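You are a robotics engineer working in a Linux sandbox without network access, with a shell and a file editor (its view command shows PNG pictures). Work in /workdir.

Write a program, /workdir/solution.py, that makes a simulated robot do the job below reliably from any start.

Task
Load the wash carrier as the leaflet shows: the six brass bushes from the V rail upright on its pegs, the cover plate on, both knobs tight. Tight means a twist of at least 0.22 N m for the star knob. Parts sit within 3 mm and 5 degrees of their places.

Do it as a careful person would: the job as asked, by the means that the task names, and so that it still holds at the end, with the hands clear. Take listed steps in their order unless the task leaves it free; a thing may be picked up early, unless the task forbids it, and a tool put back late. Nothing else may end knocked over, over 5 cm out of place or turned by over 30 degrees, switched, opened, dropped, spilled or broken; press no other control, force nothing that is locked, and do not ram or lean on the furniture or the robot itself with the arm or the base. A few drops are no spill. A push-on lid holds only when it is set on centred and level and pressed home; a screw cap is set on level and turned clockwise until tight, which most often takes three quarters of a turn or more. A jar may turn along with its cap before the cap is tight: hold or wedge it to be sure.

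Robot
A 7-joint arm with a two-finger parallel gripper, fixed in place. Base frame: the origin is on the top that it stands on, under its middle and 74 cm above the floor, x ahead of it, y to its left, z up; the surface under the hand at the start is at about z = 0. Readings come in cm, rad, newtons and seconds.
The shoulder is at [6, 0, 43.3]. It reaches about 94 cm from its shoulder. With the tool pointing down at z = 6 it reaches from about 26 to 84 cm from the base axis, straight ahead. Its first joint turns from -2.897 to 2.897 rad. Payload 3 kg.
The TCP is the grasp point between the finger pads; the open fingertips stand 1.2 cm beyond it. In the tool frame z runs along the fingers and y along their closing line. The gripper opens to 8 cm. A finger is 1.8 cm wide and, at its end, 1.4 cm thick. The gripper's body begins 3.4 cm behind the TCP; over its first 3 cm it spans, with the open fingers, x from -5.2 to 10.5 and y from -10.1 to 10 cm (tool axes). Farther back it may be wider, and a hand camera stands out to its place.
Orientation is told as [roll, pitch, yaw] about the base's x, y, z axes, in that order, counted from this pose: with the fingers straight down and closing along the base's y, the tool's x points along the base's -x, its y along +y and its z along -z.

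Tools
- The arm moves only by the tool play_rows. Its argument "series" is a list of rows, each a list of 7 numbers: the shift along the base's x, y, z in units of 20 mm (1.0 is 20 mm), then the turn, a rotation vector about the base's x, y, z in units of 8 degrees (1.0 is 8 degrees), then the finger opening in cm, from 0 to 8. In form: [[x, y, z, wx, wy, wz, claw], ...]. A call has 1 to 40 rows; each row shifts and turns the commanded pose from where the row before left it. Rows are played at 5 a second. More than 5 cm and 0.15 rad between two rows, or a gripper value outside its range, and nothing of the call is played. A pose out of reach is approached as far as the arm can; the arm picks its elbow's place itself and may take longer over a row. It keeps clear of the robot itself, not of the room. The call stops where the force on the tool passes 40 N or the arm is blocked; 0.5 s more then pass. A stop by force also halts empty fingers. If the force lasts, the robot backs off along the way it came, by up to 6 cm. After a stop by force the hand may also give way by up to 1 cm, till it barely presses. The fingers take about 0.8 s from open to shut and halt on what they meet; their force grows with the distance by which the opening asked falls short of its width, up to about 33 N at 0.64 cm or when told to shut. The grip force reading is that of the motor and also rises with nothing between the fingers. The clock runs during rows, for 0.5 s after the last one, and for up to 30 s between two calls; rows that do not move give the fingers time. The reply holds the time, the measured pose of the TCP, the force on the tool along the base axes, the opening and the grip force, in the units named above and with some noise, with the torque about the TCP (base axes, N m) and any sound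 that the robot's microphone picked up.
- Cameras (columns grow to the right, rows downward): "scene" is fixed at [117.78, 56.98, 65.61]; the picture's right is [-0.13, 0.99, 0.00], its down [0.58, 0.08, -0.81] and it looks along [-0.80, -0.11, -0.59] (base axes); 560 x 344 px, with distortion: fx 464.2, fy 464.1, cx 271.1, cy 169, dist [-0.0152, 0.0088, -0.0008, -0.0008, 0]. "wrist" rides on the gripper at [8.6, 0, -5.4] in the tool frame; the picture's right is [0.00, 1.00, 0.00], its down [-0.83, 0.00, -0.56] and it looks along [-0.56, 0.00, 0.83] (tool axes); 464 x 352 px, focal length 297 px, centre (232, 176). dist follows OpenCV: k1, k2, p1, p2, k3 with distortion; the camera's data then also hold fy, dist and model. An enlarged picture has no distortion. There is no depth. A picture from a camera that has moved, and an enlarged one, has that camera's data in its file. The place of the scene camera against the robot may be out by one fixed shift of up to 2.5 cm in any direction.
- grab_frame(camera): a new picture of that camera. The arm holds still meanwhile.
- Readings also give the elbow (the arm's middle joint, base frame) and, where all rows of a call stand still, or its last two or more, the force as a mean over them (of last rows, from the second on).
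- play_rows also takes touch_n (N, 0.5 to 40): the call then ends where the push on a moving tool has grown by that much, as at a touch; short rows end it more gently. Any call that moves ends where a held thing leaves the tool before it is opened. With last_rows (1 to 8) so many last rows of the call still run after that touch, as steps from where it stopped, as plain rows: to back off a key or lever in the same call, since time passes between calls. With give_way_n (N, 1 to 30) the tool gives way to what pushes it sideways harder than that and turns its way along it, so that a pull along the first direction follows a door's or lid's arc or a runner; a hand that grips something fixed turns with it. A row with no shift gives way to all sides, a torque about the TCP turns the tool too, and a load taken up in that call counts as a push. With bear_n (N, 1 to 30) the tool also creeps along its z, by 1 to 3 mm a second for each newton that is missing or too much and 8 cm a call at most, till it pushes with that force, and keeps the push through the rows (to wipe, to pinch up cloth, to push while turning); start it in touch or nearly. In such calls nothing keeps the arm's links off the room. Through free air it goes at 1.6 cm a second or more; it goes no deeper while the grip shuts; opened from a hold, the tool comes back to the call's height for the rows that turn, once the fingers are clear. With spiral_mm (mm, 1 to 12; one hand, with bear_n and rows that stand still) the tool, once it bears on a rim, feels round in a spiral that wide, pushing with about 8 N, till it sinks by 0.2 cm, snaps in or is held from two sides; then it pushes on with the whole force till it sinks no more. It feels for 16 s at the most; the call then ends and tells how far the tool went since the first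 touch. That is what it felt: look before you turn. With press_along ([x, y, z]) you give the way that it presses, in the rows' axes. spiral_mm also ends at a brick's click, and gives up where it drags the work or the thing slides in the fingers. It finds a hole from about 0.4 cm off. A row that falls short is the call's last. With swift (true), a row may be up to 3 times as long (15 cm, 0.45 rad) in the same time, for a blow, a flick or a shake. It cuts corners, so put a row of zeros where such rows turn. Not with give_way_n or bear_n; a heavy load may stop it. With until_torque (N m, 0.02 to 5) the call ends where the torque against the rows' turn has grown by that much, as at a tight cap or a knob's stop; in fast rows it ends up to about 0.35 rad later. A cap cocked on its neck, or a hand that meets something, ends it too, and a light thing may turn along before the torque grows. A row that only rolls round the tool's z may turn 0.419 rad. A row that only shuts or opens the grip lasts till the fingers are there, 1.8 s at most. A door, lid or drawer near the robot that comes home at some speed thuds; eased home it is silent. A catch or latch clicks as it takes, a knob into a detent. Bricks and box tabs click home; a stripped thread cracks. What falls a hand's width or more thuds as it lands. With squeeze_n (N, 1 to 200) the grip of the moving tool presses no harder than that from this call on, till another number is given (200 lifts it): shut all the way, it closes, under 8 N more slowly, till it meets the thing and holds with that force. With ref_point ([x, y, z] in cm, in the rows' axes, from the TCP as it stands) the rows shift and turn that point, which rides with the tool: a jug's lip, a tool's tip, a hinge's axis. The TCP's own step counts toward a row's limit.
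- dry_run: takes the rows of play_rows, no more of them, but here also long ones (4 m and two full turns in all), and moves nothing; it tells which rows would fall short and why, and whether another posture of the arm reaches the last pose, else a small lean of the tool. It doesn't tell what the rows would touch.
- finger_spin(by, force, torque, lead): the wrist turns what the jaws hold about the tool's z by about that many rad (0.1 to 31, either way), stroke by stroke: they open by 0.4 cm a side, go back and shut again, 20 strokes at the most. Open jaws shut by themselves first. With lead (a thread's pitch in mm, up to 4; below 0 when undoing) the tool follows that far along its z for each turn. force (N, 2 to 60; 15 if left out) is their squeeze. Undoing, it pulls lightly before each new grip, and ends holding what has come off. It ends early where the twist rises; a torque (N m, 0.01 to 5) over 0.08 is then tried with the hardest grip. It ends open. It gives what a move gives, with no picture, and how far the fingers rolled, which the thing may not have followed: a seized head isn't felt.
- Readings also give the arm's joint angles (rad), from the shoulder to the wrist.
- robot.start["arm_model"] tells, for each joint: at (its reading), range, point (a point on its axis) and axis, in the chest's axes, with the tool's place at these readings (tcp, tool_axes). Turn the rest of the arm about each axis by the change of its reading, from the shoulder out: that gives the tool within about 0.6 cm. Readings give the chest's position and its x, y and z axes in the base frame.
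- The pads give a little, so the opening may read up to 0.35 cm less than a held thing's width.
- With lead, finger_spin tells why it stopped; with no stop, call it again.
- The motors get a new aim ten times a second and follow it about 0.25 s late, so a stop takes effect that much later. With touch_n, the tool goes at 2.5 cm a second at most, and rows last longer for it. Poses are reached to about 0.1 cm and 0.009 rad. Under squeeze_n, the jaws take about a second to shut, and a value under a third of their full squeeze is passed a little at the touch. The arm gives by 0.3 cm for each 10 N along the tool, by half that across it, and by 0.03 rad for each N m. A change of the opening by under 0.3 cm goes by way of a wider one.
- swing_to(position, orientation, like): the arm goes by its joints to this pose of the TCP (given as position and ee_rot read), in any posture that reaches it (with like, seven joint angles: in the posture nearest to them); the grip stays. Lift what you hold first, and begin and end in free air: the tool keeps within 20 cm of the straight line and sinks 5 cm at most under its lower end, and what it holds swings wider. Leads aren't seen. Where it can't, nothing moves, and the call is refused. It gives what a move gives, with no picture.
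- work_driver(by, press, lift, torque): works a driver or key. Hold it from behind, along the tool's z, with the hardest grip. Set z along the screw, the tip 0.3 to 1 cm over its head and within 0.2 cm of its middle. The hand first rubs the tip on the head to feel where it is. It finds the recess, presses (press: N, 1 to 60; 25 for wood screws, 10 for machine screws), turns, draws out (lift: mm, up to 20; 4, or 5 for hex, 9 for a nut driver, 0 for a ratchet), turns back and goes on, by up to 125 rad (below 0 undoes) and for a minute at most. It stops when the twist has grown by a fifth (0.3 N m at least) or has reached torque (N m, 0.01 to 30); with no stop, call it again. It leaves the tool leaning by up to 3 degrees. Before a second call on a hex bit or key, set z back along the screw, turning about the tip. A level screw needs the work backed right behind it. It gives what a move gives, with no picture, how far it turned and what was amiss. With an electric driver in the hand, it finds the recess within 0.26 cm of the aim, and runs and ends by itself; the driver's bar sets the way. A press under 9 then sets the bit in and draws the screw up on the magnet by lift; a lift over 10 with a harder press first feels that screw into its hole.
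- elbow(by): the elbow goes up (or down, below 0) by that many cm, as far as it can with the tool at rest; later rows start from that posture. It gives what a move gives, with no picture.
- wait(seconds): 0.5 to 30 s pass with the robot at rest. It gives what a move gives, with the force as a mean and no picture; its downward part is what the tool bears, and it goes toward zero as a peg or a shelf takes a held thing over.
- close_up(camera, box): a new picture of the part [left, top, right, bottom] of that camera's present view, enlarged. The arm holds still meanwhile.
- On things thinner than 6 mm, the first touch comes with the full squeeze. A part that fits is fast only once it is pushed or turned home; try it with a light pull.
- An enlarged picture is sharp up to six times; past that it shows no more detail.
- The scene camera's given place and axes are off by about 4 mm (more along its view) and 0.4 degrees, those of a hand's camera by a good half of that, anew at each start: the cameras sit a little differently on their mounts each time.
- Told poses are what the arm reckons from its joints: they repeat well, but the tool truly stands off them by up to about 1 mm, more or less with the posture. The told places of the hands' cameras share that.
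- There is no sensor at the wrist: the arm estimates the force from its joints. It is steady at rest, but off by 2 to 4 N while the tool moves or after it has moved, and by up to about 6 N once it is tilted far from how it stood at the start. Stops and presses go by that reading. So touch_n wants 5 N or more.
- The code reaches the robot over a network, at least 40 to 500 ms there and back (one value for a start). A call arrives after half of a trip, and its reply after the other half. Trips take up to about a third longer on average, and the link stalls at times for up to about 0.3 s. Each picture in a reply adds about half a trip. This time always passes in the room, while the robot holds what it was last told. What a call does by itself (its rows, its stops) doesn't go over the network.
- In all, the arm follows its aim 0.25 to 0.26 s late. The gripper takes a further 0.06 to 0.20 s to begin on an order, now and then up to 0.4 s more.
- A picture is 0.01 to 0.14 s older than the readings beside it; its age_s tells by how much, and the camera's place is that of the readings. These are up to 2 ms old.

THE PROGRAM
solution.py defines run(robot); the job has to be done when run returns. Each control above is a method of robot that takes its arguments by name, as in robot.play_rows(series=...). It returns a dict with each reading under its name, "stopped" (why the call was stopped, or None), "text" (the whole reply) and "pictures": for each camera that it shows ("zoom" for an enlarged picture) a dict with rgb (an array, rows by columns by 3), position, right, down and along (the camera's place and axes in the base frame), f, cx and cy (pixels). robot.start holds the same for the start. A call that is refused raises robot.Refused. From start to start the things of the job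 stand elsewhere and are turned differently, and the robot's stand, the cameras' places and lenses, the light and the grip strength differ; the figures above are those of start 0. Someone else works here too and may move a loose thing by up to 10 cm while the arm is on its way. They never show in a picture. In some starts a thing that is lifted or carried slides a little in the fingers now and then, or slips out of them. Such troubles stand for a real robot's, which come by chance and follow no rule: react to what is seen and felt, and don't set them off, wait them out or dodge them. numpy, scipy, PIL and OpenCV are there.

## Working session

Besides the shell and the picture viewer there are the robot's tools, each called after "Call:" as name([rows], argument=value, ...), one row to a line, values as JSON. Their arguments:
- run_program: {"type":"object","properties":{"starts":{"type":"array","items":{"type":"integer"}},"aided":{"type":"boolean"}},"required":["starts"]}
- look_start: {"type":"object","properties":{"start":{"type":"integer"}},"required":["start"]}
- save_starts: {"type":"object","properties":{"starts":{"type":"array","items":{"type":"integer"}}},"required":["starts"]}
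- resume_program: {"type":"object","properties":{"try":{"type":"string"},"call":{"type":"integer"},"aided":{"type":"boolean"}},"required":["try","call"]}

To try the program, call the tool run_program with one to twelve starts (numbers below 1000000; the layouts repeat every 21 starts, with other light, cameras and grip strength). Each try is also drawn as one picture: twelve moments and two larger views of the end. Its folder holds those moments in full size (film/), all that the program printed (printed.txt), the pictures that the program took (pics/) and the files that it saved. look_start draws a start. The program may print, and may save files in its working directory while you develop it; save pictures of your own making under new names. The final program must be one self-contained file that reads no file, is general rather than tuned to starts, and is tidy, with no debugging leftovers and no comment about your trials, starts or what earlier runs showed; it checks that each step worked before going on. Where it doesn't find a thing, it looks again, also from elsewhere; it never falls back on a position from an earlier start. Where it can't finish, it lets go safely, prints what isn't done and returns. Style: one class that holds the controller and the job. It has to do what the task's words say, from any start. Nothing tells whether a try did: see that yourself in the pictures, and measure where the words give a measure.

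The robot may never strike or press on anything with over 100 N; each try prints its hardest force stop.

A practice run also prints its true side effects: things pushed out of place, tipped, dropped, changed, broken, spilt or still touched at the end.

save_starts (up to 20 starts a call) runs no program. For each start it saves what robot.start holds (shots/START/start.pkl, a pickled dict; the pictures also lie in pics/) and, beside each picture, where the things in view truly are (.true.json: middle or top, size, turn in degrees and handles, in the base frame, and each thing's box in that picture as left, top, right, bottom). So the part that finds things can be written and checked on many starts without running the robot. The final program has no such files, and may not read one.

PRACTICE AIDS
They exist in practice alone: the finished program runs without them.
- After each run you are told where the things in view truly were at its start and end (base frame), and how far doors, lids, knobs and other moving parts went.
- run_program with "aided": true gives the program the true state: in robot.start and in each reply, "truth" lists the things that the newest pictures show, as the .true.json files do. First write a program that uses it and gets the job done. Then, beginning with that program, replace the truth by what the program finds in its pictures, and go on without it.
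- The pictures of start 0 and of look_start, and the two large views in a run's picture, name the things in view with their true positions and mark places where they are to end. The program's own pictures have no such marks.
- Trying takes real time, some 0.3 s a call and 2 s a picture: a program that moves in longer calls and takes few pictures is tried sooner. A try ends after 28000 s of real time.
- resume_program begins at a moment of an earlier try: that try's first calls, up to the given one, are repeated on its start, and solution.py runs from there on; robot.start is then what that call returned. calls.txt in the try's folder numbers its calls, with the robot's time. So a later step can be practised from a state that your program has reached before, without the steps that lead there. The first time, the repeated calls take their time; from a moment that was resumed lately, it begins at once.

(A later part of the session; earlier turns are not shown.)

```bash
cd /workdir && ls && wc -l src/* && cat src/00_head.py
```

```text
fake.py
kin.py
meas.py
mont.py
pics
runs
scn.py
shots
solution.py
src
start0
tmp
  151 src/00_head.py
  319 src/10_arm.py
  203 src/20_vision.py
   67 src/dev_bush.py
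  104 src/dev_job1.py
   50 src/dev_job2.py
   10 src/dev_run.py
  904 total
"""Loads the wash carrier: six bushes upright on its pegs, the cover plate on, both star knobs tight.

Lengths are in cm and angles in rad. A pose is a 4 x 4 matrix in the robot's base frame.
"""
import cv2
import numpy as np
from scipy import ndimage
from scipy.optimize import least_squares
from scipy.spatial.transform import Rotation

UP = np.array([0.0, 0.0, 1.0])
TOOL_DOWN = np.diag([-1.0, 1.0, -1.0])
DEG = np.pi / 180

BUSH_RADIUS, BUSH_BORE, BUSH_LENGTH, BUSH_PITCH = 2.67, 2.08, 6.7, 7.6
RAIL_AXIS_HEIGHT, RAIL_HALF_LENGTH = 5.95, 24.2
CARRIER_HALF, CARRIER_TOP = (15.5, 8.0), 1.4
PEGS = np.array([[x, y] for y in (4.3, -4.3) for x in (-8.6, 0.0, 8.6)])
PEG_TOP, PEG_TOP_RADIUS, PEG_RADIUS = 3.6, 1.35, 2.0
STUDS = np.array([[-13.9, 0.0], [13.9, 0.0]])
STUD_TOP, STUD_RADIUS, THREAD_PITCH_MM = 10.3, 0.4, 1.25
COVER_HALF, COVER_THICKNESS, COVER_HOLE, STUD_HOLE = (15.5, 7.3), 0.5, 1.45, 0.47
COVER_SEAT = CARRIER_TOP + BUSH_LENGTH
HANDLE_HALF, HANDLE_TOP = (4.8, 0.8), 4.4
KNOB_RADIUS, KNOB_HEIGHT = 1.75, 2.2
LEAFLET_HALF_WIDTH, LEAFLET_LENGTH, LEAFLET_LEAN = 21.0, 30.6, 30 * DEG


def turn(axis, angle):
    """The rotation matrix for an angle about an axis."""
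    return Rotation.from_rotvec(unit(axis) * angle).as_matrix()


def unit(vector):
    vector = np.asarray(vector, float)
    return vector / np.linalg.norm(vector, axis=-1, keepdims=True)


def pose(position=(0, 0, 0), rotation=np.eye(3)):
    result = np.eye(4)
    result[:3, :3], result[:3, 3] = rotation, position
    return result


def flat(x, y, yaw, z=0.0):
    """The pose of something that stands level."""
    return pose((x, y, z), turn(UP, yaw))


def tool_pose(position, heading, lean=0.0, roll=0.0):
    """A tool pose: fingers leaning toward `heading`, the camera behind them, rolled about that direction."""
    return pose(position, turn(UP, heading) @ turn((1, 0, 0), roll) @ turn((0, 1, 0), -lean) @ TOOL_DOWN)


def shifted(frame, by):
    return pose(frame[:3, 3] + by, frame[:3, :3])


def place(frame, points):
    """Points given in a frame, in the axes that the frame is given in."""
    return np.asarray(points, float) @ frame[:3, :3].T + frame[:3, 3]


def inverse(frame):
    return pose(-frame[:3, :3].T @ frame[:3, 3], frame[:3, :3].T)


def yaw_of(frame):
    return np.arctan2(frame[1, 0], frame[0, 0])


def wrap(angle, period=2 * np.pi):
    return (angle + period / 2) % period - period / 2


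def between(start, end, share):
    """The pose at a share of the straight way between two poses."""
    way = Rotation.from_matrix(end[:3, :3] @ start[:3, :3].T).as_rotvec()
    return pose(start[:3, 3] + share * (end[:3, 3] - start[:3, 3]),
                Rotation.from_rotvec(way * share).as_matrix() @ start[:3, :3])


def apart(start, end):
    """The distance and the angle between two poses."""
    return (np.linalg.norm(end[:3, 3] - start[:3, 3]),
            Rotation.from_matrix(end[:3, :3] @ start[:3, :3].T).magnitude())


def shell(low, high, step=0.7):
    """Points on the surface of a box."""
    axes = [np.linspace(a, b, max(2, int(np.ceil((b - a) / step)) + 1)) for a, b in zip(low, high)]
    grid = np.stack(np.meshgrid(*axes, indexing='ij'), -1).reshape(-1, 3)
    return grid[(np.isclose(grid, low) | np.isclose(grid, high)).any(1)]


def ring(radius, z=0.0, count=24, centre=(0, 0)):
    angles = np.arange(count) * 2 * np.pi / count
    return np.c_[centre[0] + radius * np.cos(angles), centre[1] + radius * np.sin(angles), np.full(count, z)]


def block(frame, low, high):
    """A box as a solid: its pose, its half sizes and the radius that rounds its outline."""
    low, high = np.array(low, float), np.array(high, float)
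    return frame @ pose((low + high) / 2), (high - low) / 2, 0.0


def post(frame, centre, radius, bottom, top):
    """A cylinder along a frame's z as a solid."""
    return frame @ pose((*centre, (bottom + top) / 2)), np.array([0, 0, (top - bottom) / 2]), radius


def distance_to(solids, points):
    """The distance of each point from the nearest solid; below zero inside one."""
    nearest = np.full(points.shape[:-1], 99.0, np.float32)
    points = points.astype(np.float32)
    for frame, half, radius in solids:
        frame = frame.astype(np.float32)
        beyond = np.abs((points - frame[:3, 3]) @ frame[:3, :3]) - half.astype(np.float32)
        x, y, z = beyond[..., 0], beyond[..., 1], beyond[..., 2]
        side = np.hypot(np.maximum(x, 0), np.maximum(y, 0)) + np.minimum(np.maximum(x, y), 0) - np.float32(radius)
        nearest = np.minimum(nearest, np.hypot(np.maximum(side, 0), np.maximum(z, 0))
                             + np.minimum(np.maximum(side, z), 0))
    return nearest


def circle_edge(radius, z, centre=(0, 0), count=32, hole=False):
    """Edge points round a circle; each row holds a point, the edge's direction and the way out of the material."""
    outward = ring(1.0, 0.0, count)
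    return np.c_[ring(radius, z, count, centre), np.cross(UP, outward), -outward if hole else outward]


def polygon_edge(corners, z, step, trim):
    """Edge points along a polygon whose corners run anticlockwise."""
    corners = np.c_[corners, np.full(len(corners), z)]
    rows = []
    for a, b in zip(corners, np.roll(corners, -1, 0)):
        along = unit(b - a)
        points = np.linspace(a + trim * along, b - trim * along, max(2, int(np.linalg.norm(b - a) / step)))
        rows.append(np.c_[points, np.tile(np.r_[along, np.cross(along, UP)], (len(points), 1))])
    return np.vstack(rows)


def rectangle(half):
    return np.array([[-1, -1], [1, -1], [1, 1], [-1, 1]]) * half


def nudge(values):
    """The small motion for a shift and a rotation vector."""
    return pose(values[:3], Rotation.from_rotvec(values[3:6]).as_matrix())
```

```bash
cd /workdir && cat src/10_arm.py
```

```text
class CarrierLoader:
    """The controller and the job."""

    def __init__(self, robot):
        self.robot = robot
        self.load_arm_model(robot.start)
        self.note(robot.start)
        self.opening = 8.0
        self.load = np.zeros((0, 3))
        self.carrier = self.rail = self.cover = self.leaflet = None
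        self.bushes = []
        self.knobs = []
        self.filled = []
        self.tight = []
        self.cover_on = False
        self.setup_vision(robot.start)

    # ------------------------------------------------------------------ the arm's model

    def load_arm_model(self, start):
        model = start['arm_model']
        chest = pose(start['chest position'], np.array(start['chest axes']).T)
        self.model_angles = np.array(model['at'])
        self.low, self.high = np.array(model['range']).T
        self.joint_points = place(chest, model['point'])
        self.joint_axes = unit(np.array(model['axis']) @ chest[:3, :3].T)
        self.model_tool = chest @ pose(model['tcp'], Rotation.from_matrix(np.array(model['tool_axes']).T).as_matrix())
        self.shoulder = self.joint_points[0]
        camera = pose((9.4, 0, -6.8), turn((0, 1, 0), -34 * DEG))
        self.hand_body = np.vstack([
            shell((-1.9, -10.1, -5.0), (1.9, 10.1, -3.4)), shell((-2.8, -10.2, -11.5), (2.8, 10.2, -6.5), 1.5),
            shell((-5.3, -2.2, -8.3), (-2.9, 2.2, -4.4)), place(camera, shell((-1.3,) * 3, (1.3,) * 3)),
            np.linspace((3, 0, -9), (8, 0, -7), 6), shell((-4.3, -9.3, -15.5), (4.3, 0, -11.5), 2.0),
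            ring(4.6, -11.4, 16)])

    def chain(self, postures):
        """For each posture: the tool's pose, a point on each joint's axis, and the axes."""
        count = len(postures)
        rotation, offset = np.tile(np.eye(3), (count, 1, 1)), np.zeros((count, 3))
        points, axes = np.empty((count, 7, 3)), np.empty((count, 7, 3))
        for joint, (point, axis) in enumerate(zip(self.joint_points, self.joint_axes)):
            points[:, joint], axes[:, joint] = rotation @ point + offset, rotation @ axis
            angle = (postures[:, joint] - self.model_angles[joint])[:, None, None]
            cross = np.cross(np.eye(3), axis)
            rotation = rotation @ (np.eye(3) + np.sin(angle) * cross + (1 - np.cos(angle)) * (cross @ cross))
            offset = points[:, joint] - rotation @ point
        moved = np.tile(np.eye(4), (count, 1, 1))
        moved[:, :3, :3], moved[:, :3, 3] = rotation, offset
        return moved @ self.model_tool, points, axes

    def solve(self, targets, seeds, rounds=40, relax=True):
        """Postures for the target poses, each found from its seed, and which of them get there."""
        postures = np.array(seeds, float)
        middle, half = (self.high + self.low) / 2, (self.high - self.low) / 2
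        for step in range(rounds + 1):
            tools, points, axes = self.chain(postures)
            error = np.c_[(targets[:, :3, 3] - tools[:, :3, 3]) / 30,
                          Rotation.from_matrix(targets[:, :3, :3] @ tools[:, :3, :3].transpose(0, 2, 1)).as_rotvec()]
            if step == rounds:
                return postures, np.abs(error).max(1) < 1e-3
            rates = np.concatenate([np.cross(axes, tools[:, None, :3, 3] - points) / 30, axes], 2)
            spread = rates @ np.linalg.inv(rates.transpose(0, 2, 1) @ rates + 2e-3 * np.eye(6))
            change = (spread @ error[..., None])[..., 0]
            if relax and step < rounds - 8:
                wish = -np.sign(postures - middle) * np.maximum(np.abs(postures - middle) - (half - 0.45), 0)
                wish[:, 2] -= 0.15 * postures[:, 2]
                change += wish - (spread @ (rates.transpose(0, 2, 1) @ wish[..., None]))[..., 0]
            change *= np.minimum(1, 0.4 / (np.abs(change).max(1, keepdims=True) + 1e-9))
            postures = np.clip(postures + change, self.low + 0.03, self.high - 0.03)

    def seeds(self, target):
        """Some postures from which to look for a way to reach a pose."""
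        offset = target[:3, 3] - self.shoulder
        bearing = np.arctan2(offset[1], offset[0])
        twist = wrap(bearing - np.arctan2(-target[0, 1], target[1, 1]) + 0.8) - 0.8
        reach = np.clip((np.hypot(*offset[:2]) - 30) / 50, 0, 1)
        plain = np.array([bearing, 0.2 + reach, 0, 2.6 - 1.6 * reach, 0, 0.6, twist])
        found = [self.joints, plain]
        for side in (-1, 1):
            for roll in (1.3, 2.4):
                seed = plain + side * np.array([-0.3, 0, 0.3, 0, roll, 0, 0])
                seed[6] = wrap(twist - side * roll + 0.8) - 0.8
                found.append(seed)
        return np.clip(found, self.low + 0.2, self.high - 0.2)

    # ------------------------------------------------------------------ clearances

    def solids(self, without=()):
        """All that the hand has to keep clear of, but for the things named."""
        base = pose()
        found = [block(base, (-22, -13.5, 7), (15, 23.5, 10)), post(base, (0, 0), 11.5, 0, 7),
                 post(base, self.shoulder[:2], 8.0, 10, 50), post(base, (-18, 16), 5, 10, 110),
                 block(base, (-10, -10, 10), (8, 10, 20))]
        if 'table' not in without:
            found.append(block(base, (-200, -200, -50), (200, 200, 0)))
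        if self.rail is not None:
            found += [block(self.rail, (-RAIL_HALF_LENGTH, -4, 0), (RAIL_HALF_LENGTH, 4, 1.0)),
                      block(self.rail, (-RAIL_HALF_LENGTH, -2.35, 0), (RAIL_HALF_LENGTH, 2.35, 4.2))]
            found += [block(self.rail, (end - 0.3, -2, 0), (end + 0.3, 2, 4.55)) for end in (-23.9, 23.9)]
        if self.leaflet is not None:
            board = self.leaflet @ pose(rotation=turn((1, 0, 0), -LEAFLET_LEAN))
            found.append(block(board, (-LEAFLET_HALF_WIDTH, 0, 0), (LEAFLET_HALF_WIDTH, 4, LEAFLET_LENGTH)))
            found.append(block(self.leaflet, (-LEAFLET_HALF_WIDTH, 9, 0), (LEAFLET_HALF_WIDTH, 19.5, 15)))
        if self.carrier is not None and 'carrier' not in without:
            found.append(block(self.carrier, (*np.negative(CARRIER_HALF), 0), (*CARRIER_HALF, CARRIER_TOP)))
            found += [post(self.carrier, peg, PEG_RADIUS, 0, PEG_TOP) for peg in PEGS]
            found += [post(self.carrier, PEGS[peg], BUSH_RADIUS, 0, COVER_SEAT) for peg in self.filled]
            if 'studs' not in without:
                found += [post(self.carrier, stud, STUD_RADIUS + 0.2, 0, STUD_TOP) for stud in STUDS]
            found += [post(self.carrier, STUDS[stud], KNOB_RADIUS, COVER_SEAT, STUD_TOP + 0.4) for stud in self.tight]
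        if self.cover is not None:
            if 'plate' not in without:
                found.append(block(self.cover, (*np.negative(COVER_HALF), 0), (*COVER_HALF, COVER_THICKNESS)))
            if 'handle' not in without:
                found.append(block(self.cover, (*np.negative(HANDLE_HALF), 0), (*HANDLE_HALF, HANDLE_TOP)))
        found += [post(bush, (0, 0), BUSH_RADIUS, -BUSH_LENGTH / 2, BUSH_LENGTH / 2) for bush in self.bushes]
        found += [post(knob, (0, 0), KNOB_RADIUS, 0, KNOB_HEIGHT) for knob in self.knobs]
        return found

    @staticmethod
    def fingers(opening):
        half = opening / 2
        one = np.vstack([shell((-0.95, half, -0.6), (0.95, half + 1.45, 1.2), 0.5),
                         shell((-1.0, half + 0.8, -1.6), (1.0, half + 2.0, -0.6)),
                         shell((-1.05, half + 1.2, -3.4), (1.05, half + 2.6, -1.9))])
        return np.vstack([one, one * (1, -1, 1)])

    def room(self, tools, points, solids):
        """For each tool pose, the least distance between points that ride with the tool and the solids."""
        tools = np.asarray(tools)
        reach = np.linalg.norm(points, axis=1).max() + 4
        near = [solid for solid in solids if distance_to([solid], tools[:, :3, 3]).min() < reach]
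        return np.concatenate([
            distance_to(near, points @ part[:, :3, :3].transpose(0, 2, 1) + part[:, None, :3, 3]).min(1)
            for part in np.array_split(tools, len(tools) // 50 + 1)])

    def arm_room(self, postures, solids):
        """For each posture, the least distance between the arm's links and the solids or the upper arm."""
        tools, points, axes = self.chain(postures)
        elbow, wrist, tcp, along = points[:, 3], points[:, 4], tools[:, :3, 3], tools[:, :3, 2]
        balls = np.stack([elbow, (elbow + wrist) / 2, wrist, wrist + 5 * axes[:, 5], wrist - 5 * axes[:, 5],
                          tcp - 15 * along, tcp - 20 * along, tcp - 25 * along], 1)
        radii = np.array([8, 6.5, 6, 5, 5, 4.6, 4.8, 4.8])
        outer = (distance_to(solids, balls) - radii).min(1)
        upper = self.shoulder + np.linspace(0, 0.7, 5)[:, None, None] * (points[:, 2] - self.shoulder)
        inner = np.linalg.norm(balls[None, :, 2:] - upper[:, :, None], axis=3) - radii[2:] - 6.5
        return np.minimum(outer, inner.min((0, 2)))

    def strain(self, postures):
        """A cost for postures near the joints' ends, near full stretch or with the elbow far to the side."""
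        margin = np.minimum(postures - self.low, self.high - postures)
        return (12 * (np.maximum(0.35 - margin, 0) ** 2).sum(1) + 0.4 * postures[:, 2] ** 2
                + 3 * np.maximum(0.9 - postures[:, 3], 0))

    # ------------------------------------------------------------------ planning

    def plans(self, options, opening, without=(), load=None, least=0.15, keep=60):
        """The options that the arm can carry out, the best first.

        An option is a dict with its 'cost' and its 'poses': the first is where the arm swings to, the others follow
        in straight lines. Each plan gains 'posture' (at the first pose) and 'room'.
        """
        if not options:
            return []
        solids, all_solids = self.solids(without), self.solids()
        ways = np.array([[between(a, b, share) for a, b in zip(option['poses'], option['poses'][1:])
                          for share in (0.0, 0.45, 0.75)] + [option['poses'][-1]] for option in options])
        count, length = ways.shape[:2]
        tips = self.fingers(opening) if load is None else np.vstack([self.fingers(opening), load])
        tip_room = self.room(ways.reshape(-1, 4, 4), tips, solids).reshape(count, length).min(1)
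        body_room = self.room(ways[:, -1], self.hand_body, all_solids)
        good = np.flatnonzero(np.minimum(tip_room, body_room) > least)
        if len(good):
            body_room[good] = self.room(ways[good].reshape(-1, 4, 4), self.hand_body,
                                        all_solids).reshape(-1, length).min(1)
        room = np.minimum(tip_room, body_room)
        costs = (np.array([option['cost'] for option in options]) + 4 * np.maximum(0.8 - tip_room, 0)
                 + 3 * np.maximum(1.2 - body_room, 0))
        order = [index for index in np.argsort(costs) if room[index] > least]
        found = []
        for first in range(0, len(order), keep):
            batch = order[first:first + keep]
            seeds = np.array([self.seeds(ways[index, -1]) for index in batch])
            owner = np.repeat(batch, seeds.shape[1])
            postures, reached = self.solve(ways[owner, -1], seeds.reshape(-1, 7))
            owner, postures = owner[reached], postures[reached]
            strain = np.zeros(len(owner))
            for step in range(length - 1, -1, -1):
                if not len(owner):
                    break
                postures, reached = self.solve(ways[owner, step], postures, 10, relax=False)
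                clear = self.arm_room(postures, all_solids)
                strain = np.maximum(strain, self.strain(postures) + 0.7 * np.maximum(4 - clear, 0))
                reached &= clear > 1.0
                owner, postures, strain = owner[reached], postures[reached], strain[reached]
            total = costs[owner] + strain + 0.25 * np.linalg.norm(postures - self.joints, axis=1)
            for index in set(owner):
                best = np.flatnonzero(owner == index)[total[owner == index].argmin()]
                found.append({**options[index], 'posture': postures[best], 'room': room[index], 'cost': total[best]})
            if found and (first + keep >= len(order) or min(plan['cost'] for plan in found) < costs[order[first + keep]] + 1):
                break
        return sorted(found, key=lambda plan: plan['cost'])

    def swing_is_clear(self, start, end, solids, points):
        """Whether the arm can go from one posture to another by its joints."""
        postures = np.linspace(start, end, int(np.abs(end - start).max() / 0.06) + 4)
        tools = self.chain(postures)[0]
        ends = tools[[0, -1], :3, 3]
        line = np.linspace(*ends, 30)
        if (np.linalg.norm(tools[:, None, :3, 3] - line, axis=2).min(1).max() > 17
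                or tools[:, 2, 3].min() < ends[:, 2].min() - 4):
            return False
        for room, wanted in ((self.arm_room(postures, solids), 2.0), (self.room(tools, points, solids), 2.5)):
            if room.min() < min(wanted, room[0] - 0.2, room[-1] - 0.2):
                return False
        return True

    def route(self, goal):
        """The postures by way of which the arm gets to a posture, or None."""
        solids = self.solids()
        points = np.vstack([self.hand_body[::3], self.fingers(self.opening)[::3], self.load])
        if self.swing_is_clear(self.joints, goal, solids, points):
            return [goal]
        ends = np.array([self.joints, goal])
        stops = []
        for posture, tool in zip([*ends, ends.mean(0)], self.chain(np.vstack([ends, ends.mean(0)]))[0]):
            outward = unit((tool[:3, 3] - self.shoulder) * (1, 1, 0))
            radius = np.hypot(*(tool[:3, 3] - self.shoulder)[:2])
            for rise in (0, 6, 13, 22):
                target = shifted(tool, UP * rise + outward * np.clip(50 - radius, -rise, rise))
                stop, reached = self.solve(target[None], posture[None], 20, relax=False)
                if reached[0] and self.arm_room(stop, solids)[0] > 2:
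                    stops.append(stop[0])
            stops.append(np.array([np.arctan2(outward[1], outward[0]), -0.1, 0, 2.2, 0, 1.0, posture[6]]))
        nodes = [self.joints, goal, *stops]
        queue, done = [(0.0, [0])], set()
        while queue:
            queue.sort(key=lambda item: item[0] + np.abs(nodes[item[1][-1]] - goal).max())
            cost, way = queue.pop(0)
            last = way[-1]
            if last in done or (len(way) > 1 and not self.swing_is_clear(nodes[way[-2]], nodes[last], solids, points)):
                continue
            if last == 1:
                return [nodes[index] for index in way[1:]]
            done.add(last)
            queue += [(cost + 0.6 + np.abs(nodes[last] - node).max(), way + [index])
                      for index, node in enumerate(nodes) if index not in done]
        return None

    # ------------------------------------------------------------------ moving

    def note(self, reply):
        """Takes over the readings of a reply."""
        self.reply = reply
        self.tool = pose(reply['position'], Rotation.from_euler('xyz', reply['ee_rot']).as_matrix() @ TOOL_DOWN)
        self.joints = np.array(reply['joint angles'])
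        self.gap = reply['finger_gap']
        self.force = np.array(reply['wrist_force'])
        self.stopped = reply['stopped']

    def swing(self, goal):
        """Swings to a posture through free air; tells whether the arm got there."""
        for stop in self.route(goal) or []:
            target = self.chain(stop[None])[0][0]
            angles = Rotation.from_matrix(target[:3, :3] @ TOOL_DOWN).as_euler('xyz')
            try:
                self.note(self.robot.swing_to(position=target[:3, 3].tolist(), orientation=angles.tolist(),
                                              like=stop.tolist()))
            except self.robot.Refused:
                return False
            if self.stopped:
                return False
        distance, angle = apart(self.tool, self.chain(goal[None])[0][0])
        return distance < 1.0 and angle < 0.05

    def rows(self, poses, speed=10.0, spin=0.55, start=None):
        """Rows that lead through poses in straight lines, at a speed in cm/s and a rate of turn in rad/s."""
        rows, last = [], self.tool if start is None else start
        for target in poses:
            distance, angle = apart(last, target)
            count = int(np.ceil(5 * max(distance / speed, angle / spin, 0.01)))
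            shift = (target[:3, 3] - last[:3, 3]) / 2
            twist = Rotation.from_matrix(target[:3, :3] @ last[:3, :3].T).as_rotvec() / (8 * DEG)
            shares = np.r_[0.4, np.ones(count - 1), 0.6] if count > 1 else np.ones(1)
            rows += [[*(shift * share).tolist(), *(twist * share).tolist(), self.opening]
                     for share in shares / shares.sum()]
            last = target
        return rows

    def play(self, rows, **options):
        """Plays rows; tells whether all of them ran."""
        for first in range(0, len(rows), 40):
            self.note(self.robot.play_rows(series=rows[first:first + 40], **options))
            if self.stopped:
                return False
        return True

    def move(self, *poses, speed=10.0, spin=0.55, **options):
        """Moves in straight lines; tells whether the tool got to the last pose."""
        ran = self.play(self.rows(poses, speed, spin), **options)
        distance, angle = apart(self.tool, poses[-1])
        return ran and distance < 0.5 and angle < 0.04

    def grip(self, opening, **options):
        self.opening = float(opening)
        self.play([[0.0] * 6 + [self.opening]], **options)

    def go(self, plans, tries=6):
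        """Swings to the first plan's start from which the robot agrees to do the rest; gives that plan or None."""
        holding = len(self.load) > 0
        for plan in plans[:tries]:
            if self.swing(plan['posture']):
                rest = self.rows(plan['poses'][1:], 25.0, 1.5)
                if len(plan['poses']) == 1 or 'would fall short' not in self.robot.dry_run(series=rest[:40])['text']:
                    return plan
            if holding and self.stopped:
                break
        return None
```

```bash
cd /workdir && cat src/20_vision.py src/dev_job2.py src/dev_bush.py src/dev_run.py
```

```text
    # ------------------------------------------------------------------ pictures

    def setup_vision(self, start):
        self.mount = {'scene': np.eye(4), 'wrist': np.eye(4)}
        self.latest = {camera: self.as_view(start['pictures'][camera], camera) for camera in self.mount}
        self.camera_on_tool = inverse(self.tool) @ self.latest['wrist']['told']

    def as_view(self, picture, camera):
        axes = Rotation.from_matrix(np.c_[picture['right'], picture['down'], picture['along']]).as_matrix()
        view = {'camera': camera, 'rgb': picture['rgb'].astype(np.float32), 'told': pose(picture['position'], axes),
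                'focal': np.array([picture['f'], picture.get('fy', picture['f'])]),
                'centre': np.array([picture['cx'], picture['cy']]) - 0.5, 'dist': picture.get('dist'),
                'tool': self.tool}
        view['open'] = self.unhidden(view)
        return view

    def unhidden(self, view):
        """The mask of the pixels that the robot itself and what it holds don't hide."""
        mask = np.ones(view['rgb'].shape[:2], np.uint8)
        if view['camera'] == 'wrist':
            half = self.gap / 2
            parts = [shell((-1.3, half - 0.35, -0.9), (1.3, half + 1.8, 1.5), 9),
                     shell((-1.4, half + 0.5, -1.6), (1.4, half + 2.3, -0.4), 9),
                     shell((-1.4, half + 0.7, -3.6), (1.4, half + 3.0, -1.6), 9)]
            parts = [place(self.tool, part * (1, side, 1)) for part in parts for side in (1, -1)]
        else:
            points = self.chain(self.joints[None])[1][0]
            links = [self.shoulder * (1, 1, 0.2), self.shoulder, points[3], points[4],
                     place(self.tool, (0, 0, -23)), place(self.tool, (0, 0, -12))]
            ball = shell((-1, -1, -1), (1, 1, 1), 1)
            parts = [np.vstack([a + 10 * unit(ball), b + 10 * unit(ball)]) for a, b in zip(links, links[1:])]
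            parts.append(place(self.tool, shell((-7, -12, -16), (12, 12, 2), 30)))
        for part in parts:
            if place(inverse(self.eye(view)), part)[:, 2].min() > 0.5:
                cv2.fillConvexPoly(mask, cv2.convexHull(self.project(view, part).round().astype(np.int32)), 0)
        return mask

    def picture(self, camera='wrist'):
        self.latest[camera] = self.as_view(self.robot.grab_frame(camera=camera)['pictures'][camera], camera)
        return self.latest[camera]

    def close_up(self, target, radius, camera='wrist'):
        """An enlarged picture of what lies within a radius of a point."""
        plain = dict(self.latest[camera])
        if camera == 'wrist':
            plain['told'] = self.tool @ self.camera_on_tool
        size = np.array(plain['rgb'].shape[1::-1])
        depth = place(inverse(self.eye(plain)), target)[2]
        half = np.clip(plain['focal'][0] * radius / depth * size / size[1], size / 12, size / 2)
        middle = np.clip(self.project(plain, target), half, size - half)
        box = np.r_[middle - half, middle + half].round().astype(int).tolist()
        return self.as_view(self.robot.close_up(camera=camera, box=box)['pictures']['zoom'], camera)

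    def eye(self, view):
        """Where the camera truly was, as far as its mount has been calibrated."""
        return view['told'] @ self.mount[view['camera']]

    def project(self, view, points, eye=None):
        local = place(inverse(self.eye(view) if eye is None else eye), points)
        x, y = np.moveaxis(local[..., :2] / np.maximum(local[..., 2:], 0.05), -1, 0)
        if view['dist'] is not None:
            k1, k2, p1, p2, k3 = view['dist']
            square = np.minimum(x * x + y * y, 2.0)
            scale = 1 + square * (k1 + square * (k2 + square * k3))
            x, y = (x * scale + 2 * p1 * x * y + p2 * (square + 2 * x * x),
                    y * scale + 2 * p2 * x * y + p1 * (square + 2 * y * y))
        return np.stack([x, y], -1) * view['focal'] + view['centre']

    @staticmethod
    def sample(image, pixels):
        """An image's values at pixel positions; zero outside it."""
        maps = np.clip(pixels, -9, 9999).reshape(-1, 2).astype(np.float32)
        count = len(maps)
        maps = np.pad(maps, ((0, -count % 512 if count else 512), (0, 0))).reshape(-1, 512, 2)
        values = cv2.remap(image, maps, None, cv2.INTER_LINEAR)
        return values.reshape(-1, *image.shape[2:])[:count].reshape(*pixels.shape[:-1], *image.shape[2:])

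    def in_sight(self, view, points, solids=()):
        """Which points the picture shows, with neither the robot nor one of the solids in front of them."""
        seen = self.sample(view['open'].astype(np.float32), self.project(view, points)) > 0.99
        if len(solids) and seen.any():
            way = unit(self.eye(view)[:3, 3] - points[seen])
            steps = np.r_[np.arange(0.7, 12, 0.7), np.arange(12, 40, 2.0)]
            steps = np.minimum(steps, np.linalg.norm(self.eye(view)[:3, 3] - points[seen], axis=1)[:, None])
            seen[seen] = distance_to(solids, points[seen][:, None] + steps[..., None] * way[:, None]).min(1) > 0.25
        return seen

    # ------------------------------------------------------------------ fitting outlines

    def find_edges(self, view, edge, shade, reach):
        """Looks across an edge, given in the base frame, for where the shade falls most steeply.

        With no shade, any step in colour counts. Gives the pixels, the directions across, and the steps' heights.
        """
        pixels = self.project(view, edge[:, :3])
        along = unit(self.project(view, edge[:, :3] + 0.01 * edge[:, 3:6]) - pixels + 1e-12)
        across = along[:, ::-1] * (1, -1)
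        across *= np.where((across * (self.project(view, edge[:, :3] + 0.01 * edge[:, 6:]) - pixels)).sum(1) < 0,
                           -1, 1)[:, None]
        offsets = np.arange(-reach - 2, reach + 2.1, 0.5)
        spots = (pixels[:, None, None] + offsets[None, :, None, None] * across[:, None, None]
                 + np.array([-1.0, 0, 1])[None, None, :, None] * along[:, None, None])
        colours = self.sample(view['rgb'], spots).mean(2)
        if shade is None:
            fall = np.linalg.norm(ndimage.gaussian_filter1d(colours, 1.5, 1, 1), axis=2)
        else:
            fall = -ndimage.gaussian_filter1d(shade(colours), 1.5, 1, 1)
        rows = np.arange(len(fall))
        peak = (fall * np.exp(-0.35 * (offsets / reach) ** 2))[:, 3:-3].argmax(1) + 3
        for _ in range(2):
            peak = np.clip(peak + np.sign(fall[rows, peak + 1] - fall[rows, peak - 1]).astype(int)
                           * (np.maximum(fall[rows, peak + 1], fall[rows, peak - 1]) > fall[rows, peak]),
                           2, len(offsets) - 3)
        before, top, after = (fall[rows, peak + step] for step in (-1, 0, 1))
        fine = np.clip((after - before) / np.maximum(4 * top - 2 * before - 2 * after, 1e-6), -0.5, 0.5)
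        usable = (self.sample(view['open'].astype(np.float32), spots[:, [0, -1], 1]).min(1) > 0.99)
        return (pixels + (offsets[peak] + 0.5 * fine)[:, None] * across, across,
                np.where(usable & (top >= np.maximum(before, after)), 6 * top, 0.0))

    def fit(self, views, outline, frame, doubt, shade, reaches, solids=(), calibrate=None):
        """Moves a thing's outline onto the edges in the pictures.

        `outline(eye)` gives the edge points, in the thing's axes, that a camera at that point sees; `doubt` tells by
        how much the thing may be off along and about its axes; `reaches` are the search widths in cm, round by
        round. With `calibrate`, the doubt about the cameras' mount, that is fitted too. Gives the pose and the share
        of the outline that lies on edges.
        """
        doubt = np.r_[doubt, np.zeros(6) if calibrate is None else calibrate].astype(float)
        free, values = doubt > 0, np.zeros(12)
        share = 0.0
        for reach in reaches:
            found, sought = [], 0
            for view in views:
                now, eye = frame @ nudge(values), view['told'] @ nudge(values[6:]) @ self.mount[view['camera']]
                seen = {**view, 'told': view['told'] @ nudge(values[6:])}
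                local = outline(place(inverse(now), eye[:3, 3]))
                local = local[self.in_sight(seen, place(now, local[:, :3]), solids)]
                if len(local) < 3:
                    continue
                edge = np.c_[place(now, local[:, :3]), local[:, 3:6] @ now[:3, :3].T, local[:, 6:] @ now[:3, :3].T]
                scale = view['focal'][0] / np.median(place(inverse(eye), edge[:, :3])[:, 2])
                pixels, across, height = self.find_edges(seen, edge, shade, max(2.0, round(reach * scale)))
                good = height > 10
                sought += len(local)
                found.append((view, local[good, :3], pixels[good], across[good], max(0.5, 0.025 * scale)))
            if sum(len(item[1]) for item in found) < 10:
                return frame, 0.0

            def misses(guess):
                values[free] = guess * doubt[free]
                now, offset = frame @ nudge(values), nudge(values[6:])
                return np.concatenate([
                    ((self.project(view, place(now, points), view['told'] @ offset @ self.mount[view['camera']])
                      - pixels) * across).sum(1) / slack for view, points, pixels, across, slack in found] + [guess])

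            result = least_squares(misses, values[free] / doubt[free], loss='cauchy', f_scale=max(1.0, 4 * reach),
                                   max_nfev=12)
            share = (np.abs(misses(result.x)[:-free.sum()]) < 2).sum() / sought
        if calibrate is not None:
            self.mount[views[0]['camera']] = nudge(values[6:]) @ self.mount[views[0]['camera']]
        return frame @ nudge(values), share

    @staticmethod
    def turned_away(edge, eye):
        """The part of a top edge below which the wall faces away from the camera."""
        return edge[((eye - edge[:, :3]) * edge[:, 6:]).sum(1) < 0.3]

    def carrier_outline(self, eye):
        return self.turned_away(polygon_edge(rectangle(CARRIER_HALF), CARRIER_TOP, 0.5, 0.6), eye)

    def cover_outline(self, eye):
        edges = [polygon_edge(rectangle(COVER_HALF), COVER_THICKNESS, 0.5, 0.6)]
        edges += [circle_edge(COVER_HOLE, COVER_THICKNESS, peg, 24, hole=True) for peg in PEGS]
        return self.turned_away(np.vstack(edges), eye)

    @staticmethod
    def whiteness(rgb):
        return np.minimum(rgb[..., 0], rgb[..., 2])

    @staticmethod
    def blueness(rgb):
        return rgb[..., 2] - rgb[..., 0]

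    def look_options(self, target, distance, headings, slants, cost=0.0):
        """Poses from which the wrist camera sees a point a little above its picture's middle.

        A slant is the angle between the line of sight and the vertical.
        """
        sight = self.camera_on_tool[:3, :3] @ unit((0, -0.12, 1))
        own_slant = np.arctan2(-sight[0], sight[2])
        options = []
        for order, heading in enumerate(headings):
            for rank, slant in enumerate(slants):
                rotation = tool_pose((0, 0, 0), heading, slant - own_slant)[:3, :3]
                position = target - rotation @ (sight * distance + self.camera_on_tool[:3, 3])
                options.append({'cost': cost * order + 0.7 * rank, 'poses': [pose(position, rotation)]})
        return options

    def look_from(self, target, distance, headings, slants=(0.0, 15 * DEG, 30 * DEG), cost=0.0):
        """Takes the wrist camera to where it sees a point; tells whether that worked."""
        options = self.look_options(np.asarray(target, float), distance, headings, slants, cost)
        return self.go(self.plans(options, self.opening, least=2.0)) is not None

    # ------------------------------------------------------------------ dev
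    def from_truth(self, T):
        bs = [t for t in T if t['name'] == 'brass bush']
        if self.rail is None and len(bs) == 6:
            c = np.array([b['centre'] for b in bs]); d = c[-1] - c[0]; yaw = np.arctan2(d[1], d[0])
            self.rail = flat(*c.mean(0)[:2], yaw)
            self.bushes = [self.rail @ pose((k * 7.6 - 19, 0, 5.95), turn((0, 1, 0), np.pi / 2)) for k in range(6)]
        for t in T:
            if t['name'] == 'wash carrier':
                y = t['yaw'] * DEG; y = yaw_of(self.rail) + wrap(y - yaw_of(self.rail), np.pi)
                self.carrier = flat(*t['centre'][:2], y)
            if t['name'] == 'blue cover plate': self.cover = flat(*t['centre'][:2], t['yaw'] * DEG)
            if t['name'] == 'leaflet': self.leaflet = flat(*t['centre'][:2], t['yaw'] * DEG) @ pose((0, -9.65, 0))
        k = [flat(*t['centre'][:2], t['yaw'] * DEG) for t in T if t['name'] == 'star knob']
        if len(k) >= len(self.knobs): self.knobs = k
        if self.leaflet is None: self.leaflet = self.rail @ pose((0, 7, 0))

    def say(self, what):
        r = self.reply
        print(f"{r['time']:6.1f} {what}: p={r['position']} rot={r['ee_rot']} f={r['wrist_force']} m={r['moment']} gap={r['finger_gap']} g={r['grip_force']} {(r['stopped'] or '')[:70]}",
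              *[k + ':' + str(r[k])[:200] for k in r if k not in ('stopped','text','time','position','ee_rot','wrist_force','moment','finger_gap','grip_force','joint angles','elbow','chest position','chest axes','truth','pictures') and not k.startswith(('joints allow','stopped in','mean force'))])

    log = []
    def snap(self, name, cam='wrist', zoom=None, show=None):
        import pickle
        if zoom is None:
            r = self.robot.grab_frame(camera=cam); v = self.latest[cam] = self.as_view(r['pictures'][cam], cam)
        else:
            v = self.close_up(*zoom, camera=cam); r = self.robot.dry_run(series=[[0, 0, 0, 0, 0, 0, 8]])
        self.T = r.get('truth', [])
        if show: print('   truth', name, [(t['centre'], t['yaw'], t['tilt']) for t in self.T if show in t['name']])
        with open('log.pkl', 'ab') as f: pickle.dump((name, {**v, 'rgb': v['rgb'].astype(np.uint8)}, self.T), f)
        return v

    def survey(self):
        self.move(pose(self.tool[:3, 3] * (1, 1, 0) + UP * 42, self.tool[:3, :3]), speed=18)
        y = yaw_of(self.rail)
        for u in (-12, 26):
            ok = self.look_from(place(self.rail, (u, -5, 0)), 60, [y + np.pi / 2, y - np.pi / 2], (0, 10 * DEG), 1.0)
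            self.snap('survey'); self.from_truth(self.T); print(ok, np.round(self.joints, 2))
        c = place(self.carrier, (0, 0, CARRIER_TOP)); y = yaw_of(self.carrier); views = []
        for h, d, s in ((90, 29, 0), (0, 33, 25), (-90, 27, 0), (180, 30, 20)):
            ok = self.look_from(c, d, [y + h * DEG], (s * DEG, (s + 10) * DEG))
            views.append(self.snap('carrier')); print(ok, np.round(self.joints, 2))
        self.say('survey')
        print(self.carrier[:3, 3], yaw_of(self.carrier) / DEG)
        f, share = self.fit(views, self.carrier_outline, self.carrier, (1, 1, 0.05, 0, 0, 0.1), self.whiteness, (0.8, 0.4, 0.2, 0.2), calibrate=(0.2,) * 3 + (0.004,) * 3)
        print(f[:3, 3], yaw_of(f) / DEG, share, self.mount['wrist'][:3, 3], Rotation.from_matrix(self.mount['wrist'][:3, :3]).as_rotvec() / DEG)
        self.carrier = flat(*f[:2, 3], yaw_of(f))

    def pick_options(self, bush):
        options = []
        for sign in (1, -1):
            axis = bush[:3, 2] * sign
            heading = np.arctan2(-axis[1], -axis[0])
            for lean in (30, 26, 22, 18):
                for roll in (0, -7, 7, -14, 14):
                    grasp = tool_pose(bush[:3, 3] + axis * 1.65 + UP * (0.15 + abs(roll) * 0.01), heading, lean * DEG, roll * DEG) @ pose((0, 0, -0.3))
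                    options.append({'cost': (30 - lean) * 0.12 + abs(roll) * 0.04, 'poses': [shifted(grasp, UP * 9), grasp], 'axis': axis, 'lean': lean, 'roll': roll})
        return options

    def spots(self):
        u, v = np.meshgrid(np.arange(-36, 40, 3.0), np.arange(-26, -5, 3.0))
        pts = place(self.rail, np.c_[u.ravel(), v.ravel(), np.full(u.size, 0.5)])
        free = distance_to(self.solids(('table',)), pts)
        r = np.hypot(*(pts - self.shoulder)[:, :2].T)
        pts = pts[(free > 5.0) & (r > 24) & (r < 74)]
        return pts[:, :2]

    def stage_options(self, held):
        options = []
        for spot in self.spots():
            for heading in np.arange(0, 360, 22.5) * DEG:
                down = flat(*spot, 0, BUSH_LENGTH / 2) @ inverse(held)
                down = flat(*spot, heading - np.arctan2(-down[0, 1], down[1, 1]), BUSH_LENGTH / 2) @ inverse(held)
                again = tool_pose((*spot, BUSH_LENGTH - 1.2), heading)
                options.append({'cost': 0.03 * np.linalg.norm(spot - self.carrier[:2, 3]), 'spot': spot, 'heading': heading,
                                'poses': [shifted(down, UP * 10), down, again, shifted(again, UP * 10)]})
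        return options

    def bush_points(self, held):
        return place(held, np.vstack([ring(BUSH_RADIUS, z) for z in (-3.35, -1.1, 1.1, 3.35)]))

    def one_bush(self, peg):
        import time
        bush = self.bushes.pop()
        t = time.time(); plans = self.plans(self.pick_options(bush), 8.0)
        print('pick', time.time() - t, [(p['lean'], p['roll'], round(p['room'], 2), round(p['cost'], 2)) for p in plans[:4]])
        self.bushes.append(bush); plan = self.go(plans); self.bushes.pop()
        print(np.round(plan['posture'], 2)); self.say('pre'); self.snap('pre')
        self.move(plan['poses'][1], speed=8); self.say('down')
        self.grip(0); self.say('shut')
        side = unit(np.cross(UP, plan['axis']))
        held = inverse(self.tool) @ pose(bush[:3, 3], np.c_[side, np.cross(plan['axis'], side), plan['axis']])
        self.load = self.bush_points(held)
        self.move(plan['poses'][0], speed=8); self.say('lift'); self.snap('lift', show='bush')
        t = time.time(); plans = self.plans(self.stage_options(held), 7.5)
        print('stage', time.time() - t, [(p['spot'].round(), round(p['heading'] / DEG), round(p['room'], 2), round(p['cost'], 2)) for p in plans[:4]])
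        plan = self.go(plans); print(np.round(plan['posture'], 2)); self.say('above'); 0
        _, down, again, up = plan['poses']
        self.move(shifted(down, UP * 0.9), speed=8); self.say('near')
        self.move(shifted(down, -UP * 0.3), speed=1.5, touch_n=12); self.say('touch')
        self.grip(7.5); self.load = np.zeros((0, 3)); self.say('open')
        self.move(again); self.say('again'); 0
        self.grip(0); self.say('shut')
        held = inverse(self.tool) @ flat(*plan['spot'], 0, BUSH_LENGTH / 2)
        self.load = self.bush_points(held)
        self.move(up); self.say('up')
        target = place(self.carrier, (*PEGS[peg], COVER_SEAT - 1.2))
        options = [{'cost': 0, 'poses': [tool_pose(target + UP * 11, yaw_of(self.carrier) + k * np.pi / 4), tool_pose(target, yaw_of(self.carrier) + k * np.pi / 4)]} for k in range(8)]
        plan = self.go(self.plans(options, 6.6)); self.say('over peg'); self.snap('over')
        end = plan['poses'][1]
        self.move(shifted(end, UP * 3), speed=8)
        self.move(shifted(end, -UP * 0.2), speed=2.5, touch_n=12); self.say('seated')
        self.grip(6.6); self.load = np.zeros((0, 3)); self.filled.append(peg)
        self.move(shifted(end, UP * 8)); self.say('clear'); self.grip(8); self.snap('done', show='bush')

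    def work(self):
        self.from_truth(self.robot.start['truth'])
        self.survey()
        for peg in range(2):
            self.one_bush(peg)
        self.snap('end', 'scene')


def run(robot):
    CarrierLoader(robot).work()
```

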